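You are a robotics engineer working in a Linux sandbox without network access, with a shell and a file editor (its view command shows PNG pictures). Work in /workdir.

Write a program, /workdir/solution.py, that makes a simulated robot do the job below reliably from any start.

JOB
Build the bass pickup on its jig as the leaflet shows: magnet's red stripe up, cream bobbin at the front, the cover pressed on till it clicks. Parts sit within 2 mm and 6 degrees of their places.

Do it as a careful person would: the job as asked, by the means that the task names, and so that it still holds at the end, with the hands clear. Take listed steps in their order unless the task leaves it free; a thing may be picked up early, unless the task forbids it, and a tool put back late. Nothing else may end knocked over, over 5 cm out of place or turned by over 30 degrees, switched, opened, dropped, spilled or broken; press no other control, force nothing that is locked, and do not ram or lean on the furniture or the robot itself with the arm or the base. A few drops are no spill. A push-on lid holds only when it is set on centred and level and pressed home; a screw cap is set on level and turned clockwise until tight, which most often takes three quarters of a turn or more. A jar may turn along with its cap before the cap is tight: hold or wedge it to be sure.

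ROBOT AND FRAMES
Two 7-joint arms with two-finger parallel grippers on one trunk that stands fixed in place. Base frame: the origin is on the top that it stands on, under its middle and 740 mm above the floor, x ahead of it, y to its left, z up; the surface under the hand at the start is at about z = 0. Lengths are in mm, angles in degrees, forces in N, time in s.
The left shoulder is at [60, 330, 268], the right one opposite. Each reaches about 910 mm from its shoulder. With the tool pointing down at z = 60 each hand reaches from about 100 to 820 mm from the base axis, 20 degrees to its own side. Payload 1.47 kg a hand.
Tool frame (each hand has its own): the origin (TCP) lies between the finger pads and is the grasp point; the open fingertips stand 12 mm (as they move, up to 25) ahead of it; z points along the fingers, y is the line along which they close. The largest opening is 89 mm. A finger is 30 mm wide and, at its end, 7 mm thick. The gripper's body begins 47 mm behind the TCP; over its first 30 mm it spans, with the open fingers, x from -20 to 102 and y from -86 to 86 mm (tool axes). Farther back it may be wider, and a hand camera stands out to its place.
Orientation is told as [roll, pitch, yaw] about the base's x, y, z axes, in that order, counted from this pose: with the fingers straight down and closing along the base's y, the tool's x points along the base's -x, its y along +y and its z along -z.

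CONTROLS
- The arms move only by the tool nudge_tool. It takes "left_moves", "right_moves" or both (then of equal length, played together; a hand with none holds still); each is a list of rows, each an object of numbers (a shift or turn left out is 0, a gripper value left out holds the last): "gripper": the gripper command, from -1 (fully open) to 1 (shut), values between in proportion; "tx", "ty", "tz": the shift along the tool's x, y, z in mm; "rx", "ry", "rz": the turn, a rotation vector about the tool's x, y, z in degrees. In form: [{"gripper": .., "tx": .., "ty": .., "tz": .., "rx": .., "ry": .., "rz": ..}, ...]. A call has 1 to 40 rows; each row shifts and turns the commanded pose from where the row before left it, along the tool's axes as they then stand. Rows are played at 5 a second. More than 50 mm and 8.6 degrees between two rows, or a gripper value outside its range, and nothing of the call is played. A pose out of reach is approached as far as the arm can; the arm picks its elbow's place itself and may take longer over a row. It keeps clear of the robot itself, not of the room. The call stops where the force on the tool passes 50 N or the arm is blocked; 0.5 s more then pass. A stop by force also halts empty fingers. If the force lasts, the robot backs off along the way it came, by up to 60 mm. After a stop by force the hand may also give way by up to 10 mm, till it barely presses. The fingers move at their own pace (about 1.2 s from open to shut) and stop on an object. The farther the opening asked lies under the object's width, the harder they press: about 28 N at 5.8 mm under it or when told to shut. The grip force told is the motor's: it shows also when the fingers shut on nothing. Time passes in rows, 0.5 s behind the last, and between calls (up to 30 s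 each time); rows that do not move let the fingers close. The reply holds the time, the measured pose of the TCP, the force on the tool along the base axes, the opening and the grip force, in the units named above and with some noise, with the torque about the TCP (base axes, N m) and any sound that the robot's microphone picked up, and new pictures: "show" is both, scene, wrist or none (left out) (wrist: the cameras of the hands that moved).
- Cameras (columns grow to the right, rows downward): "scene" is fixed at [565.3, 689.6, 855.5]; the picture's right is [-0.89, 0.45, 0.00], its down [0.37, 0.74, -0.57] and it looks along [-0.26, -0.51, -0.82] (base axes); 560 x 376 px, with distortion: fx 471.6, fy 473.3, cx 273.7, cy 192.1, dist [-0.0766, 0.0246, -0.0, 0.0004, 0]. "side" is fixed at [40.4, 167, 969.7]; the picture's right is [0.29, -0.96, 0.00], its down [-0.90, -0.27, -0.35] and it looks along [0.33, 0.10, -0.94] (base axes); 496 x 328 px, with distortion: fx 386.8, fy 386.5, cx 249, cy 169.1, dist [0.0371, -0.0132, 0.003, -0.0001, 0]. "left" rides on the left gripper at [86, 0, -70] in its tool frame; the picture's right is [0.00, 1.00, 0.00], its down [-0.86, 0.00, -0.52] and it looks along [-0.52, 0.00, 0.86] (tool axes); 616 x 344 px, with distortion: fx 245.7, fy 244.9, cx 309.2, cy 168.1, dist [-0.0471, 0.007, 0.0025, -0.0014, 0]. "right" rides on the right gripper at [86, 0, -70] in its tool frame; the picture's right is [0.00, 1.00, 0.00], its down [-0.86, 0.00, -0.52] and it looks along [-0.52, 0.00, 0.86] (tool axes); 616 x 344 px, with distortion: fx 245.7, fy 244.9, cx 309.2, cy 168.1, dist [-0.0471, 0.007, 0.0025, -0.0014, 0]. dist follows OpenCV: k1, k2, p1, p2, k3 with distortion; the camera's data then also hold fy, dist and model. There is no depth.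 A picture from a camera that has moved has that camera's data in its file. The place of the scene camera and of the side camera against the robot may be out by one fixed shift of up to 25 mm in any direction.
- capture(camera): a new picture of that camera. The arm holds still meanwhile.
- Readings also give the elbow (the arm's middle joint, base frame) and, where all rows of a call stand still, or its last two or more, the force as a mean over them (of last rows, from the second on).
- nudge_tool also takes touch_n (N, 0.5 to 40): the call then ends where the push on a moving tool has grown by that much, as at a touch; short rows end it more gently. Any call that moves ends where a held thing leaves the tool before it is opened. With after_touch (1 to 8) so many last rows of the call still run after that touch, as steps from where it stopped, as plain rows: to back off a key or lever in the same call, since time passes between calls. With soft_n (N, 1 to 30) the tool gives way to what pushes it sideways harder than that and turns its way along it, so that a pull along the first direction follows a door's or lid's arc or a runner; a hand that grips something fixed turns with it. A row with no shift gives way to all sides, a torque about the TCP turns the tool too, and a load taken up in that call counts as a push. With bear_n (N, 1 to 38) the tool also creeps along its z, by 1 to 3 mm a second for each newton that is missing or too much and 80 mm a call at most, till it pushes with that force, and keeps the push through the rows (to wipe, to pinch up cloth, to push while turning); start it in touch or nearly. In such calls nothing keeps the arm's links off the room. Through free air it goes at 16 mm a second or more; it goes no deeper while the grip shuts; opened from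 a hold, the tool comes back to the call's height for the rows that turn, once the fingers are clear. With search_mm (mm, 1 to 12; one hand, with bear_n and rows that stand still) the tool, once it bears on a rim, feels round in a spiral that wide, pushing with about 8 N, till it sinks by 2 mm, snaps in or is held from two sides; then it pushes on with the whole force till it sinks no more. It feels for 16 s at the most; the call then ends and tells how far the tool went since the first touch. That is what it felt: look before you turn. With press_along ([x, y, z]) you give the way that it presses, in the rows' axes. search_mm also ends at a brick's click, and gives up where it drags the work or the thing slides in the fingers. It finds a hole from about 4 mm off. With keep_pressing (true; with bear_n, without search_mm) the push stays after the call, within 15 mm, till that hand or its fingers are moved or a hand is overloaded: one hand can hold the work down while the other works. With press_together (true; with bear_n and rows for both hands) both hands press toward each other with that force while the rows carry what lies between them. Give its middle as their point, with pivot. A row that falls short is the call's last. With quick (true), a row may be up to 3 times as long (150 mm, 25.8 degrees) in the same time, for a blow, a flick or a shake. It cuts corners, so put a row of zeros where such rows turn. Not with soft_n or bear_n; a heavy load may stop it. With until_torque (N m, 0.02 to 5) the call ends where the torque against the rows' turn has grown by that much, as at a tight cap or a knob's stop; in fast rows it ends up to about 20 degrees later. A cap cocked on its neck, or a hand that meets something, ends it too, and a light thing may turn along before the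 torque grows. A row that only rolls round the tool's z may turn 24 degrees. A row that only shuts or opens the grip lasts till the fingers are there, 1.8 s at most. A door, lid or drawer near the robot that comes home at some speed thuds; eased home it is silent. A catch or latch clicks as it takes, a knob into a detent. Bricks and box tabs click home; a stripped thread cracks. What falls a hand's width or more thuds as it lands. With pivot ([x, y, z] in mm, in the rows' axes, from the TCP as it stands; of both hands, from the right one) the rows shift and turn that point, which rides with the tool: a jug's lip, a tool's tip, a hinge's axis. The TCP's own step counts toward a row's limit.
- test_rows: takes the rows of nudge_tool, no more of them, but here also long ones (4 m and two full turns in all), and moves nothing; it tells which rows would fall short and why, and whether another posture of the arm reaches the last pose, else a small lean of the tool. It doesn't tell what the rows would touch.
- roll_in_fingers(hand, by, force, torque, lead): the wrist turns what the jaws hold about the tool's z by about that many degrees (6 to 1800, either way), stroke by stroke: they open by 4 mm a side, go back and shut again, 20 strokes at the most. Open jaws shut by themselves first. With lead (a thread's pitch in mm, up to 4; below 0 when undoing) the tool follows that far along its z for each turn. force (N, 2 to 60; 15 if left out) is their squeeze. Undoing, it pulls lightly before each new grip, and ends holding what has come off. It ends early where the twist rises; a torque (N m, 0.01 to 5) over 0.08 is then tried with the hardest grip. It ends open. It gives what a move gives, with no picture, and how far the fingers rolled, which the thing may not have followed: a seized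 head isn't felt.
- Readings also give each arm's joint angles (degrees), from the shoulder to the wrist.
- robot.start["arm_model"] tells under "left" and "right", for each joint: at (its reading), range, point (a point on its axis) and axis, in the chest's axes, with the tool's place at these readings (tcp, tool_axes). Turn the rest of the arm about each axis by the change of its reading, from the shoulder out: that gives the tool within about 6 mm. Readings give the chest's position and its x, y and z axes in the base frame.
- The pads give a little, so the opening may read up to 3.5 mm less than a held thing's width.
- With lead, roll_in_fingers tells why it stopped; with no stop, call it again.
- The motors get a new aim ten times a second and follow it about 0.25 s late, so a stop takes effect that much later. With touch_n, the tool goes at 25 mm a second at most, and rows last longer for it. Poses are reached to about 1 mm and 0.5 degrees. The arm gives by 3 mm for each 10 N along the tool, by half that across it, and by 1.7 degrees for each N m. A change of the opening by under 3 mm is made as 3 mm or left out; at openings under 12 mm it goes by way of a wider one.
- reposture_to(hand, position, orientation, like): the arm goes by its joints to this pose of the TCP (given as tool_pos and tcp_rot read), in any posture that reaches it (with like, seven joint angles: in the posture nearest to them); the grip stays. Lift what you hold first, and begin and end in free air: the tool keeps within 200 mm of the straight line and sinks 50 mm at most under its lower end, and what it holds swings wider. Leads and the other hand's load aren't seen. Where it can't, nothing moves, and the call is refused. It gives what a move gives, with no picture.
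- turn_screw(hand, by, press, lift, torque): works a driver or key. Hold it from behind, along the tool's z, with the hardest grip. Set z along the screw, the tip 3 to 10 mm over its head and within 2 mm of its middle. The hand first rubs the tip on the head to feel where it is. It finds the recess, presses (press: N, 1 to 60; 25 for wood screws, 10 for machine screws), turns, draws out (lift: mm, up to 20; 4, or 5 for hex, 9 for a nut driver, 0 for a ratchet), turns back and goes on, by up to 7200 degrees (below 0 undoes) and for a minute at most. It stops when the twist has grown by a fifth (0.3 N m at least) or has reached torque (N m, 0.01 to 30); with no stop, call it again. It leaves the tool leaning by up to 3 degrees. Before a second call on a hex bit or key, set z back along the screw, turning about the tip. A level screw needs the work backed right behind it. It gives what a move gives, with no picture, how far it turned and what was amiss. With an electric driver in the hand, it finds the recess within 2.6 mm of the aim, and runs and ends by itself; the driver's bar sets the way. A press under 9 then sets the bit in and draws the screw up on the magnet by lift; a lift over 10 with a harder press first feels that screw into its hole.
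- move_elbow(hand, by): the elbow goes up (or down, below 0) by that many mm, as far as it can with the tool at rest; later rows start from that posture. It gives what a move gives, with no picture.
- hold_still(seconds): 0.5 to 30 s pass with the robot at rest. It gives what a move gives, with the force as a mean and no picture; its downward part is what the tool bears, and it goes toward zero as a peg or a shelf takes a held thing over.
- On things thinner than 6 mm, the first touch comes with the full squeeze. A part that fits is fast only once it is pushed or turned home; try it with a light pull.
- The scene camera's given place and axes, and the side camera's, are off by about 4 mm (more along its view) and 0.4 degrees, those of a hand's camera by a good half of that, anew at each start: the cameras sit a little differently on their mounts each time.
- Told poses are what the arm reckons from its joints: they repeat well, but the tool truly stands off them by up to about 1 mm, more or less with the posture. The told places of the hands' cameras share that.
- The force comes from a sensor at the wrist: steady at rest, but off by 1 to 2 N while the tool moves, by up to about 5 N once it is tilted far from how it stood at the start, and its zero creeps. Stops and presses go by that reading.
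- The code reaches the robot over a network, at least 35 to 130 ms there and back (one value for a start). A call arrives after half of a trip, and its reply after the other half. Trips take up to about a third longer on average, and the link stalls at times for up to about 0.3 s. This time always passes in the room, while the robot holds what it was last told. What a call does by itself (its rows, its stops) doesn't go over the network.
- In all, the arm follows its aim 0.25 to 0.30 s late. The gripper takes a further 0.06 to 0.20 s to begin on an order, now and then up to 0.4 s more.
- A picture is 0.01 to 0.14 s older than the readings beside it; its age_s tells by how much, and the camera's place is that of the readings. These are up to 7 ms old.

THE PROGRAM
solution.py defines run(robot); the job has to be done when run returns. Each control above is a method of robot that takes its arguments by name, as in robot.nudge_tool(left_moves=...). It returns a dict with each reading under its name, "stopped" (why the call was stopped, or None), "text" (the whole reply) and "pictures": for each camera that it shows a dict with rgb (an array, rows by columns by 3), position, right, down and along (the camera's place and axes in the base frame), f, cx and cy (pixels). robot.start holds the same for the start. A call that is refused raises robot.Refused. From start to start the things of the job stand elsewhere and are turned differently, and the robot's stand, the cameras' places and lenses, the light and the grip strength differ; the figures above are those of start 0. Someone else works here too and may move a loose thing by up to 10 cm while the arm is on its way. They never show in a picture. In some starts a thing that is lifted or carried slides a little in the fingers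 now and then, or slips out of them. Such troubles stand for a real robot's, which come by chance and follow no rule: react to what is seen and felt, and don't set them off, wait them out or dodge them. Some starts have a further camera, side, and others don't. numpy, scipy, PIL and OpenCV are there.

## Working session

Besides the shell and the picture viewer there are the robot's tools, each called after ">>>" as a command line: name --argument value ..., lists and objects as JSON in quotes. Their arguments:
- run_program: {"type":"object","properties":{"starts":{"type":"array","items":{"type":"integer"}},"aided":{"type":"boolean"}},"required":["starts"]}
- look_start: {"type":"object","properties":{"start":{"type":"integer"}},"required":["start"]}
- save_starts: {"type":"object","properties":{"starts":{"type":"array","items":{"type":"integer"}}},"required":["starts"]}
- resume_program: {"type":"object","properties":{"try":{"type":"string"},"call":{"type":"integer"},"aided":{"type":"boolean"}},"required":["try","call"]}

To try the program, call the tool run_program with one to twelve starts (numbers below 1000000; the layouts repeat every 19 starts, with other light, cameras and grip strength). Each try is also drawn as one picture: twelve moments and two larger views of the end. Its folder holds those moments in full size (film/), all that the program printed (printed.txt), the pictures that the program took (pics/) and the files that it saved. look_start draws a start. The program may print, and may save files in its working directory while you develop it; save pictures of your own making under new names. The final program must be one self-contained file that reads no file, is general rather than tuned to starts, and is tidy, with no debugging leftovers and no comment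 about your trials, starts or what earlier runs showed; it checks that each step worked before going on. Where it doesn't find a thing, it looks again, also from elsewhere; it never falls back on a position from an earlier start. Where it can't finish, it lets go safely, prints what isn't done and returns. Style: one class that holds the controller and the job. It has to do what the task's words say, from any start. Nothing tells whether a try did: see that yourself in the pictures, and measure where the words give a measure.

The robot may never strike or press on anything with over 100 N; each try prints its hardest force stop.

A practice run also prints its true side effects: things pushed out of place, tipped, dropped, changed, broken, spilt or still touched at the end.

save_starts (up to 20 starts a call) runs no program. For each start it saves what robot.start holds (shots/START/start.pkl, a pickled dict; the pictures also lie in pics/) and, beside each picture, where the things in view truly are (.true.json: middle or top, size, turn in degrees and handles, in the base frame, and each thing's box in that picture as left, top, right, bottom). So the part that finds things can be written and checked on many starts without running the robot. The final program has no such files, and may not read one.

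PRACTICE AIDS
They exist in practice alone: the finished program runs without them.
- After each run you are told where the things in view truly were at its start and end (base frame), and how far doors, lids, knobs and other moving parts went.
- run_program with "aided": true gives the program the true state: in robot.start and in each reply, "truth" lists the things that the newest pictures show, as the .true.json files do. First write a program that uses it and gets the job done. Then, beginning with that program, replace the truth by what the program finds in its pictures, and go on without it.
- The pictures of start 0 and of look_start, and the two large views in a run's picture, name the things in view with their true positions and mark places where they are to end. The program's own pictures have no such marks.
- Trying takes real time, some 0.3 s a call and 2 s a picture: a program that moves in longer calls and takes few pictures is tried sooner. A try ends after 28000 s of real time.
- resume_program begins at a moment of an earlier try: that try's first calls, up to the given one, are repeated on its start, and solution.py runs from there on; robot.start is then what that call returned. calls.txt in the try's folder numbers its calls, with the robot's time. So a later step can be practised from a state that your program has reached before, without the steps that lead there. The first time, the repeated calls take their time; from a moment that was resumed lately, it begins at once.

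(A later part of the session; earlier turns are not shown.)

```bash
cd /workdir && wc -l main.py && ls && cat build.sh
```

```text
1437 main.py
build.sh
chaos.py
chaos2.py
col.py
core.py
devtail.py
dims.py
e1.py
e2.py
e3.py
e4.py
ed.py
exp_tail.py
jd.py
lay.py
lg.py
lib0.py
m1.py
main.py
main_017.py
main_019.py
meas.py
mont.py
off.py
pics
rr.py
runs
seek.py
shots
slips.py
sm.py
solution.py
start0
stray.py
t1.py
view
#!/bin/bash
# ./build.sh          -> main + dev tail ; ./build.sh x.py -> plus an experiment ; ./build.sh final -> main only
cd /workdir
if [ "$1" = final ]; then cp main.py solution.py; else cat main.py devtail.py $1 > solution.py; fi
python -c "import solution"
```

```bash
cd /workdir && sed -n 1,520p main.py
```

```text
"""Build the bass pickup on its jig: baseplate, magnet, two bobbins, eight poles and the cover.

Things are found by matching colour patterns in top-down mosaics of hand-camera pictures and
measured by fitting their outlines to the edges in close pictures. Lengths are in mm, angles in
degrees, poses are 4 x 4 matrices. A part's frame lies in the middle of its foot, x along its
length; the jig's y points away from the word FRONT.
"""
from itertools import product
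from types import SimpleNamespace

import cv2
import numpy as np
from numpy.linalg import inv, norm
from scipy.spatial import cKDTree
from scipy.spatial.transform import Rotation

SHOULDER = {"left": np.array([60.0, 330.0]), "right": np.array([60.0, -330.0])}
OTHER = {"left": "right", "right": "left"}
DOWN = np.diag([-1.0, 1.0, -1.0, 1.0])
FULL_OPENING = 88.8
FINGER_GAP = 3.5
CRUISE = 95.0
PARK_HEIGHT = 295.0
CAMERA_ROUND = (-315, -225, -135, -45)
ATTEMPTS = 8

HOLE_X = (-28.5, -9.5, 9.5, 28.5)
ROW_Y = 11.6
PLATE_TOP = 21.6
JIG_LEVELS = ((6.4, (150, 80), (110, 44)), (PLATE_TOP, (126, 56), (84, 42)), (41.0, (92, 50), (0, 0)))
POLE_RADIUS, POLE_LENGTH = 4.75, 25.0
RAISING_LEAN = -53.0

MAT, GREY, STEEL, DARK, CREAM, WOOD, BRASS, RED, COPPER, PAPER, SEEN = range(11)
LYING_FLAT = (20, 20, 0.3, 0.1, 0.1, 20)
ANY_POSE = (20, 20, 10, 10, 10, 20)


# Poses

def frame(place=(0, 0, 0), yaw=0.0, pitch=0.0, roll=0.0):
    pose = np.eye(4)
    pose[:3, :3] = Rotation.from_euler("xyz", [roll, pitch, yaw], degrees=True).as_matrix()
    pose[:3, 3] = place
    return pose


def from_step(step):
    pose = np.eye(4)
    pose[:3, :3] = Rotation.from_rotvec(step[3:6], degrees=True).as_matrix()
    pose[:3, 3] = step[:3]
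    return pose


def to_step(pose):
    return np.r_[pose[:3, 3], Rotation.from_matrix(pose[:3, :3]).as_rotvec(degrees=True)]


def carry(pose, points):
    return np.asarray(points, float) @ pose[:3, :3].T + pose[:3, 3]


def raised(pose, height):
    return frame((0, 0, height)) @ pose


def moved_to(pose, place):
    return frame((*(place - pose[:2, 3]), 0)) @ pose


def yaw_of(pose):
    return np.degrees(np.arctan2(pose[1, 0] - pose[0, 1], pose[0, 0] + pose[1, 1]))


def tilt_of(pose):
    return np.degrees(np.arccos(min(abs(pose[2, 2]), 1)))


def bearing(vector):
    return np.degrees(np.arctan2(vector[1], vector[0]))


def heading(angle):
    return np.array([np.cos(np.radians(angle)), np.sin(np.radians(angle))])


def unit(vector):
    return vector / (norm(vector) + 1e-9)


# The hand's shape

def tip_ahead(opening):
    return np.sqrt(54.7 ** 2 - (opening / 2 - 9.45) ** 2) - 30


def hand_pose(tips, yaw, lean=0.0, opening=0.0):
    """Tool pose with the fingertips at a place; a positive lean lowers the camera's side."""
    return frame(tips, yaw, -lean) @ DOWN @ frame((0, 0, -tip_ahead(opening)))


def box(x, y, z):
    return np.array([sorted(x), sorted(y), sorted(z)], float).T


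def finger_boxes(opening):
    tip, half = tip_ahead(opening), opening / 2
    layers = [(15, half, half + 7, tip - 40, tip), (9, half + 7, half + 15, tip - 45, tip - 7),
              (14, half, half + 28, tip - 55, tip - 38), (16, 0, max(60, half + 42), -77, tip - 55)]
    return [box((-x, x), (side * inner, side * outer), (back, front))
            for side in (1, -1) for x, inner, outer, back, front in layers]


BODY_BOXES = [box((-20, 40), (-55, 55), (-85, -47)), box((40, 104), (-46, 46), (-110, -60)),
              box((-60, 50), (-55, 55), (-380, -85))]


def corners(boxes, margin=0.0):
    return [np.stack(np.meshgrid(*zip(low - margin, high + margin)), -1).reshape(-1, 3) for low, high in boxes]


def clearance(points, boxes):
    least = np.inf
    for low, high in boxes:
        outside = np.maximum(low - points, points - high)
        least = min(least, np.min(norm(np.maximum(outside, 0), axis=1) + np.minimum(outside.max(1), 0), initial=np.inf))
    return least


def top_face(length, width, z, spacing=3.0):
    x, y = np.meshgrid(*[np.linspace(-side / 2, side / 2, int(side / spacing) + 2) for side in (length, width)])
    return np.c_[x.ravel(), y.ravel(), np.full(x.size, z)]


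# Outlines: rows of point, tangent, and the height of the wall up (+) or down (-) from that edge

def line(a, b, z, spacing):
    a, b = np.array([*a, z], float), np.array([*b, z], float)
    count = max(3, int(norm(b - a) / spacing))
    along = (np.arange(count)[:, None] + 1) / (count + 1)
    return np.c_[a + along * (b - a), np.tile(unit(b - a), (count, 1)), np.zeros(count)]


def arc(x, y, z, radius, count, start=0, end=360):
    a = np.radians(start + (np.arange(count) + 0.5) / count * (end - start))
    return np.c_[x + radius * np.cos(a), y + radius * np.sin(a), z + 0 * a, -np.sin(a), np.cos(a), 0 * a, 0 * a]


def mirrored(half_way, z, spacing):
    """Edges along these corners and along their image through the middle."""
    return np.vstack([line(side * np.array(a), side * np.array(b), z, spacing)
                      for side in (1, -1) for a, b in zip(half_way, half_way[1:])])


def rectangle(length, width, z, spacing):
    return mirrored([(length / 2, -width / 2), (length / 2, width / 2), (-length / 2, width / 2)], z, spacing)


def walled(rim, depth):
    return np.r_[rim - [0, 0, 0, 0, 0, 0, depth], rim + [0, 0, -depth, 0, 0, 0, depth]]


JIG_BASE = np.vstack([walled(rectangle(148.2, 78, 6.4, 5), 6.4),
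                      walled(mirrored([(76, -11.3), (96.2, -11.3), (96.2, 11.3), (76, 11.3)], 2.9, 4), 2.9)])
JIG_BLOCK = walled(rectangle(120.4, 32.2, 18.1, 5), 11.7)
PLATE_OUTLINE = np.vstack([mirrored([(61.1, -5.1), (61.1, 5.1), (47.1, 26.1), (-47.1, 26.1), (-61.1, 5.1)], 0.9, 3)]
                          + [arc(x, 0, 0.9, 2.4, 10) for x in (-54.1, 54.1)])
BAR_OUTLINE = walled(rectangle(63.6, 12.3, 5.7, 2.5), 5.7)
MAGNET_OUTLINE = np.vstack([BAR_OUTLINE, rectangle(40, 5.1, 5.7, 1.5)])
BOBBIN_OUTLINE = np.vstack([walled(np.vstack([mirrored([(32.7, 11.2), (-32.7, 11.2)], 12.7, 3.2),
                                              arc(32.7, 0, 12.7, 11.2, 14, -90, 90),
                                              arc(-32.7, 0, 12.7, 11.2, 14, 90, 270)]), 12.7)]
                           + [arc(x, 0, 12.7, 4.8, 16) for x in HOLE_X] + [arc(x, 0, 12.7, 1.8, 8) for x in (-38.8, 38.8)])
SHELL_OUTLINE = walled(rectangle(95, 52, 21.7, 4), 21.7)
COVER_OUTLINE, UPTURNED_COVER_OUTLINE = [
    np.vstack([SHELL_OUTLINE] + [arc(x, y, z, 5.3, 14) for x in HOLE_X for y in (-ROW_Y, ROW_Y)]) for z in (21.7, 1.2)]
POLE_OUTLINE = arc(0, 0, 24.7, 4.3, 24)


# Colour patterns: terms of region, colour class, and the term's worth at none and at all of that class

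def ramp(value, low, high):
    return np.clip((value - low) / (high - low), 0, 1)


def colour_classes(image):
    """Soft class maps, from each pixel's tone against that of the blue mat in the same picture."""
    logs = np.log(image + 4)
    tone = np.dstack([logs[..., 0] - logs[..., 1], logs[..., 2] - logs[..., 1], logs.mean(2)])
    blueness = tone[..., 1] - tone[..., 0]
    plain = (tone[..., 2] > np.log(30)) & (abs(tone[..., 0] + tone[..., 1]) < 0.25)
    plain[0, 0] = True
    mat = np.median(tone[plain & (blueness > np.percentile(blueness[plain], 96) - 0.13)], 0)
    redder, bluer, level = np.moveaxis(tone - mat, 2, 0)
    warmth = redder - bluer
    red = ramp(redder + 0.4 * bluer, 0.24, 0.38)
    brass = ramp(-bluer, 0.66, 0.82) * (1 - red)
    other = ramp(warmth, 0.10, 0.20)
    neutral, pale = other * ramp(warmth, 0.48, 0.38), other * ramp(warmth, 0.74, 0.62)
    return np.dstack([(1 - other) * ramp(level, -1.3, -0.9),
                      neutral * ramp(level, -0.6, -0.3),
                      neutral * ramp(level, -0.9, -0.6),
                      pale * ramp(level, 0.1, -0.25),
                      pale * ramp(warmth, 0.36, 0.46) * ramp(level, 0.0, 0.3),
                      (other - pale) * (1 - brass) * (1 - red) * ramp(level, -0.7, -0.4),
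                      brass, red,
                      ramp(redder, 0.4, 0.55) * ramp(-bluer, 0.45, 0.6),
                      pale * ramp(level, -0.1, 0.2),
                      np.ones_like(level)]).astype(np.float32)


def traits(image):
    """Level, warmth and edge strength of each pixel, damped in the dark, where noise is strong."""
    logs = np.log(image + 45)
    level = logs.mean(2)
    edges = np.hypot(*[cv2.Sobel(level, -1, *order, scale=0.25) for order in ((1, 0), (0, 1))])
    return np.dstack([level, logs[..., 0] - logs[..., 2], edges])


def slab(x, y, length, width):
    return np.maximum(abs(x) - length / 2, abs(y) - width / 2)


def bores(x, y, rows):
    return np.min([np.hypot(x - hole_x, y - hole_y) for hole_x in HOLE_X for hole_y in rows], 0) - 5


def standing_out(distance, colour, ring=8):
    border = (distance > 1) & (distance < 1 + ring)
    return [(border, colour, 1, 0), (border, MAT, 0.4, 1)]


def jig_pattern(x, y):
    body = np.minimum(slab(x, y, 148, 78), slab(x, y, 192, 22))
    return [(body < 0, GREY, 0, 1)] + standing_out(body, GREY, 12)


def leaflet_pattern(x, y):
    return [(slab(x, y - 14, 410, 24) < 0, PAPER, 0, 1), (slab(x, y + 14, 410, 24) < 0, MAT, 0, 1),
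            (slab(x, y - 100, 410, 140) < 0, MAT, 1, 0)]


def plate_pattern(x, y):
    body = np.maximum(slab(x, y, 122, 52), 0.83 * abs(x) + 0.555 * abs(y) - 53.5)
    return [(body < 0, BRASS, 0, 1)] + standing_out(body + 1, BRASS)[:1] + standing_out(body, BRASS)[1:]


def magnet_pattern(x, y):
    body, stripe = slab(x, y, 64, 12), slab(x, y, 40, 5)
    return [(stripe < 0, RED, 0, 1), ((stripe > 1) & (body < 3), RED, 1, -1),
            ((stripe > 1.5) & (body < 0), DARK, 0.3, 1), ((body > 2) & (body < 9), MAT, 0.4, 1)]


def upturned_magnet_pattern(x, y):
    body = slab(x, y, 64, 12)
    return [(body < 0, STEEL, 0, 1), (body < 0, DARK, 0.5, 1), (body < 3, RED, 1, -3)] + standing_out(body, STEEL, 6)


def magnet_edge_pattern(x, y):
    """The magnet on its side, with the stripe facing along y."""
    body = slab(x, y, 64, 6)
    return [(body < 0, STEEL, 0, 1), (body < 0, DARK, 0.5, 1),
            (slab(x, y - 6, 36, 4) < 0, RED, 0.8, 2)] + standing_out(body, STEEL, 6)


def winding_pattern(x, y):
    body = slab(x, y, 76, 9)
    return [(body < 0, COPPER, 0, 1), ((body > 2) & (body < 9), COPPER, 1, -1)]


def bobbin_pattern(colour):
    def pattern(x, y):
        body, holes = np.hypot(np.maximum(abs(x) - 33, 0), y) - 11, bores(x, y, [0])
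        return [((body < 0) & (holes > 0), colour, 0, 1), (holes < -1, CREAM, 1, 0.4)] + standing_out(body, colour)
    return pattern


def cover_pattern(x, y):
    body, holes = slab(x, y, 95, 52), bores(x, y, [-ROW_Y, ROW_Y])
    return [((body < 0) & (holes > 0), RED, 0, 1), (holes < -1, RED, 1, 0.5)] + standing_out(body - 6, RED)


def pole_pattern(x, y):
    body = np.hypot(x, y) - 3.8
    return [(body < 0, STEEL, 0, 1)] + standing_out(body - 1, STEEL, 4)


def lying_pole_pattern(x, y):
    body = slab(x, y, 24, 7.6)
    return [(body < 0, STEEL, 0, 1)] + standing_out(body - 1, STEEL, 4)


def describe(name, size, pattern, **details):
    """A kind of thing, or one way in which a thing may lie.

    face: height of its pattern; likely: a match that is worth going for; solid: points on its top;
    grips: pairs of hand yaw and width; tips: fingertip heights over its foot; slides: shifts of the
    grip; long_slides, end_grips: further ones, good only for moving it to an open place; seat: its
    place on the jig; entered: the gap over the seat under which it has found its pins or hole;
    let_go: the gap at which it is released; upright: the kind that it is when the right way up;
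    righted: the frame on it that is set on the table to get it so; by_end: that takes a leaning grip.
    """
    kind = SimpleNamespace(name=name, size=size, pattern=pattern, face=size[2], outline=None, reach=size[0] / 2 + 18,
                           cell=2.0, yaws=range(0, 180, 10), count=2, likely=0.25, solid=top_face(*size),
                           grips=((0, size[1]), (180, size[1])), slides=(0, 8, 16), long_slides=(24, 32),
                           end_grips=(), leans=(0,), let_go=-3.0, by_end=False)
    vars(kind).update({"upright": kind, **details})
    return kind


JIG = describe("jig", (192, 78, 6), jig_pattern, cell=4.0, yaws=range(0, 180, 6), count=4)
LEAFLET = describe("leaflet", (420, 193, 0), leaflet_pattern, reach=280, cell=8.0, yaws=range(0, 360, 4))
PLATE = describe("baseplate", (122, 52, 17), plate_pattern, face=1, outline=PLATE_OUTLINE, grips=((90, 81), (270, 81)),
                 solid=np.r_[top_face(122, 52, 1), top_face(80, 25, 17, 100)], tips=(9,), slides=(0,), long_slides=(),
                 leans=(0, 12), seat=(0, 0, 20), entered=2.5)
MAGNET = describe("magnet", (64, 12, 6), magnet_pattern, outline=MAGNET_OUTLINE, cell=1.5, tips=(2.3,),
                  slides=(0, 6, 12, 17), long_slides=(22, 27, 32), end_grips=((90, 64), (270, 64)),
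                  seat=(0, 0, PLATE_TOP), entered=1.3)
CREAM_BOBBIN = describe("cream bobbin", (88, 22.3, 13), bobbin_pattern(CREAM), outline=BOBBIN_OUTLINE, tips=(5, 8.5),
                        seat=(0, -ROW_Y, 28), entered=4.0)
BLACK_BOBBIN = describe("black bobbin", (88, 22.3, 13), bobbin_pattern(DARK), outline=BOBBIN_OUTLINE, tips=(8.8,),
                        seat=(0, ROW_Y, 28), entered=6.0)
COVER = describe("cover", (95, 52, 22), cover_pattern, outline=COVER_OUTLINE, tips=(8, 14),
                 seat=(0, 0, PLATE_TOP), entered=2.5)
POLE = describe("pole", (9.5, 9.5, POLE_LENGTH), pole_pattern, outline=POLE_OUTLINE, reach=12, cell=1.0, yaws=[0],
                count=24, likely=0.5, grips=[(yaw, 9.5) for yaw in range(0, 360, 20)], tips=(15,), slides=(0,),
                long_slides=(), leans=(0, 12, 22, 32, -15, -30), entered=13.5, let_go=8.5)
LYING_POLE = describe("lying pole", (POLE_LENGTH, 9.5, 9.5), lying_pole_pattern, face=6, reach=22, cell=1.5,
                      yaws=range(0, 180, 15), count=12, likely=0.5, end_grips=((90, POLE_LENGTH), (270, POLE_LENGTH)),
                      tips=(1, 3.5), slides=(0, 5, 11, 17), long_slides=(), upright=POLE, by_end=True,
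                      righted=frame((-POLE_LENGTH / 2, 0, POLE_RADIUS), pitch=90))
PARTS = (PLATE, MAGNET, CREAM_BOBBIN, BLACK_BOBBIN, COVER)
FALLEN = (describe("upturned magnet", MAGNET.size, upturned_magnet_pattern, outline=BAR_OUTLINE, cell=1.5, likely=0.42,
                   tips=(2.3,), end_grips=MAGNET.end_grips, upright=MAGNET, by_end=True,
                   righted=frame((-32, 0, 6), pitch=103)),
          describe("magnet on its side", (64, 6, 12), magnet_edge_pattern, cell=1.5, yaws=range(0, 360, 6), likely=0.42,
                   outline=walled(rectangle(63.6, 5.7, 12.3, 2.5), 12.3), tips=(8,), upright=MAGNET,
                   righted=frame((0, -3, 0), roll=-40)),
          *[describe("bobbin on its side", (88, 12.7, 22.3), winding_pattern, face=20, yaws=range(0, 180, 6), likely=0.55,
                     outline=walled(mirrored([(32.7, 6.35), (-32.7, 6.35)], 22.3, 3), 22.3), tips=(15,), upright=bobbin,
                     righted=frame((0, -6.35, 0), roll=-40)) for bobbin in (CREAM_BOBBIN, BLACK_BOBBIN)],
          describe("upturned cover", COVER.size, cover_pattern, face=2, outline=UPTURNED_COVER_OUTLINE, likely=0.35,
                   tips=COVER.tips, upright=COVER, by_end=True, righted=frame((-47.5, 0, 22), pitch=112)))
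POLE_HOLES = [(bobbin, x) for bobbin in (CREAM_BOBBIN, BLACK_BOBBIN) for x in HOLE_X]


class PickupBuilder:
    def __init__(self, robot):
        self.robot = robot
        self.readings = dict(robot.start)
        self.hand = "left"
        self.aim = {hand: self.tool(hand) for hand in SHOULDER}
        self.mount = {}
        self.jig_by_hand = {}
        self.jig = self.leaflet = None
        self.things = []
        self.wood = np.zeros((0, 3))
        self.bare = np.zeros((0, 2))
        self.letdowns = []
        self.look_again_at = None
        self.target = self.held = None
        self.built = {}
        self.fallen = []
        self.before_poles = []
        self.filled, self.seem_filled = set(), set()
        self.clicked = False
        self.random = np.random.default_rng(0)

    # Moving

    def tool(self, hand=None):
        hand = hand or self.hand
        roll, pitch, yaw = self.readings[hand + "_tcp_rot"]
        return frame(self.readings[hand + "_tool_pos"], yaw, pitch, roll) @ DOWN

    def opening(self):
        return self.readings[self.hand + "_opening"]

    def azimuth(self, pose):
        return bearing(pose[:2, 3] - SHOULDER[self.hand])

    def winding(self, pose):
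        """The hand's yaw against its arm, from -360 to 0, which is what the last joint allows."""
        winding = (yaw_of(pose @ DOWN) - self.azimuth(pose)) % 360 - 360
        if abs(winding + 180) > 168:
            present = self.readings[self.hand + "_joint angles"][6] * (1 if self.hand == "left" else -1) - 180
            winding += 360 * round((present - winding) / 360) * (abs(present + 180) > 120)
        return winding

    def between(self, start, end, stride, turn=8.0):
        yaws = [self.azimuth(pose) + self.winding(pose) for pose in (start, end)]
        first, last = [np.r_[pose[:3, 3], to_step(frame(yaw=-yaw) @ pose @ DOWN)[3:], yaw]
                       for yaw, pose in zip(yaws, (start, end))]
        count = int(np.ceil(max(norm((last - first)[:3]) / stride, norm((last - first)[3:]) / turn) - 1e-3))
        return [frame(at[:3], at[6]) @ from_step(np.r_[0, 0, 0, at[3:6]]) @ DOWN
                for at in np.linspace(first, last, count + 1)[1:]]

    def path(self, waypoints, stride, turn=8.0):
        starts = [self.aim[self.hand], *waypoints]
        return [pose for start, end in zip(starts, waypoints) for pose in self.between(start, end, stride, turn)]

    def rows_for(self, poses):
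        aim, rows = self.aim[self.hand], []
        for pose in poses:
            step = np.round(to_step(inv(aim) @ pose), 1)
            rows.append(dict(zip(("tx", "ty", "tz", "rx", "ry", "rz"), step.tolist())))
            aim = aim @ from_step(step)
        return rows, aim

    def play(self, rows, opening=None, show="none", **options):
        if opening is not None:
            rows[0]["gripper"] = float(np.clip(1 - 2 * opening / FULL_OPENING, -1, 1))
        try:
            reply = self.robot.nudge_tool(**{self.hand + "_moves": rows}, show=show, **options)
        except self.robot.Refused as refusal:
            raise RuntimeError(f"a move was refused: {refusal}") from refusal
        self.readings.update(reply)
        if reply["stopped"]:
            self.settle()
        if self.held and self.held.kind is COVER:
            self.clicked |= any(sound in reply["text"].partition("heard:")[2] for sound in ("snap", "click"))
        if self.held and self.opening() < self.held.width - 4:
            self.look_again_at, self.held = self.tool()[:2, 3], None
            raise RuntimeError("the part slipped out of the fingers")
        return reply

    def follow(self, poses, opening=None, show="none", **options):
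        """Play up to forty poses; False if they were stopped or fell short."""
        rows, aim = self.rows_for(poses)
        reply = self.play(rows, opening, show, **options)
        miss = to_step(inv(aim) @ self.tool())
        strain = 0.3 * norm(reply[self.hand + "_ft_force"])
        if reply["stopped"] or norm(miss[:3]) > 4 + strain or norm(miss[3:]) > 3:
            self.settle()
            return False
        self.aim[self.hand] = aim
        return True

    def move(self, goal, stride=45.0, rest=1, **options):
        return self.follow(self.path([goal], stride)[:40 - rest] + [goal] * rest, **options)

    def grip(self, opening):
        self.play([{}], opening)

    def settle(self):
        """Take the measured pose for the commanded one, so that the next move makes up the difference."""
        self.aim[self.hand] = self.tool()

    def rise(self, height, stride=15.0):
        self.move(raised(self.aim[self.hand], height), stride)
        self.settle()

    def lower(self, goal, stride=2.5, force=5.0):
        """Go down by touch, past light bumps; how far above the goal the hand comes to rest."""
        for _ in range(3):
            before = self.tool()[2, 3]
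            if self.move(goal, stride, touch_n=force) or before - self.tool()[2, 3] < 0.7:
                break
            if self.tool()[2, 3] - goal[2, 3] < 1:
                break
        return self.tool()[2, 3] - goal[2, 3]

    def way_out(self, place, margin=0.0):
        """Directions away from whatever tall thing stands too near for the hand to turn freely."""
        columns = ((SHOULDER[self.hand], 200), (SHOULDER[OTHER[self.hand]], 230), (np.zeros(2), 220))
        pushes = [unit(place - foot) for foot, room in columns if norm(place - foot) < room + margin]
        if self.leaflet is not None:
            along, behind, _ = carry(inv(self.leaflet), (*place, 0))
            if abs(along) < 320 + margin and behind > -110 - margin:
                pushes.append(-self.leaflet[:2, 1])
        return pushes

    def in_the_open(self, place):
        for _ in range(60):
            pushes = self.way_out(place)
            if not pushes or self.jig is None:
                break
            place = place + 8 * unit(sum(pushes) + 1.2 * unit(self.jig[:2, 3] - place))
        return place

    def route(self, goal, cruise=CRUISE):
        """Waypoints up, out into the open, across while turning, in and down."""
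        start = self.aim[self.hand]
        change = to_step(inv(start) @ goal)
        if norm(goal[:2, 3] - start[:2, 3]) < 25 and norm(change[3:]) < 20:
            return [goal]
        legs = []
        for end in (start, goal):
            leg = [raised(end, max(0, cruise - end[2, 3]))]
            if tilt_of(end) > 35:
                leg.append(frame(leg[0][:3, 3], yaw_of(end @ DOWN)) @ DOWN)
            legs.append(leg + [moved_to(leg[-1], self.in_the_open(end[:2, 3]))])
        crossing = self.between(legs[0][-1], legs[1][-1], 20, 360)
        if self.jig is not None and any(self.way_out(pose[:2, 3], -15) for pose in crossing):
            legs[0].append(moved_to(crossing[len(crossing) // 2], self.jig[:2, 3]))
        return legs[0] + legs[1][::-1] + [goal]

    def raise_elbow(self):
        """Keep the elbow over the arm, since the robot lets it wander sideways without regard to the room."""
        shoulder = SHOULDER[self.hand]
        sideways = heading(bearing(carry(self.tool(), (0, 0, -300))[:2] - shoulder) + 90)
        if abs((self.readings[self.hand + "_elbow"][:2] - shoulder) @ sideways) > 110:
            try:
                self.readings.update(self.robot.move_elbow(hand=self.hand, by=200))
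            except self.robot.Refused as refusal:
                print(f"The elbow stays where it is: {refusal}")

    def untwist_arm(self):
        """Undo the twist that the upper arm gathers over many turns of the hand, high over the jig."""
        if abs(self.readings[self.hand + "_joint angles"][2]) < 80:
            return
        azimuth = self.azimuth(self.jig)
        self.go(frame((*self.jig[:2, 3], 210), azimuth - 180) @ DOWN)
        try:
            self.readings.update(self.robot.reposture_to(
                hand=self.hand, position=self.readings[self.hand + "_tool_pos"],
                orientation=self.readings[self.hand + "_tcp_rot"],
                like=[float(azimuth if self.hand == "right" else -azimuth), 0, 0, 120, 0, 65, 0]))
        except self.robot.Refused as refusal:
            print(f"The arm stays twisted: {refusal}")
```

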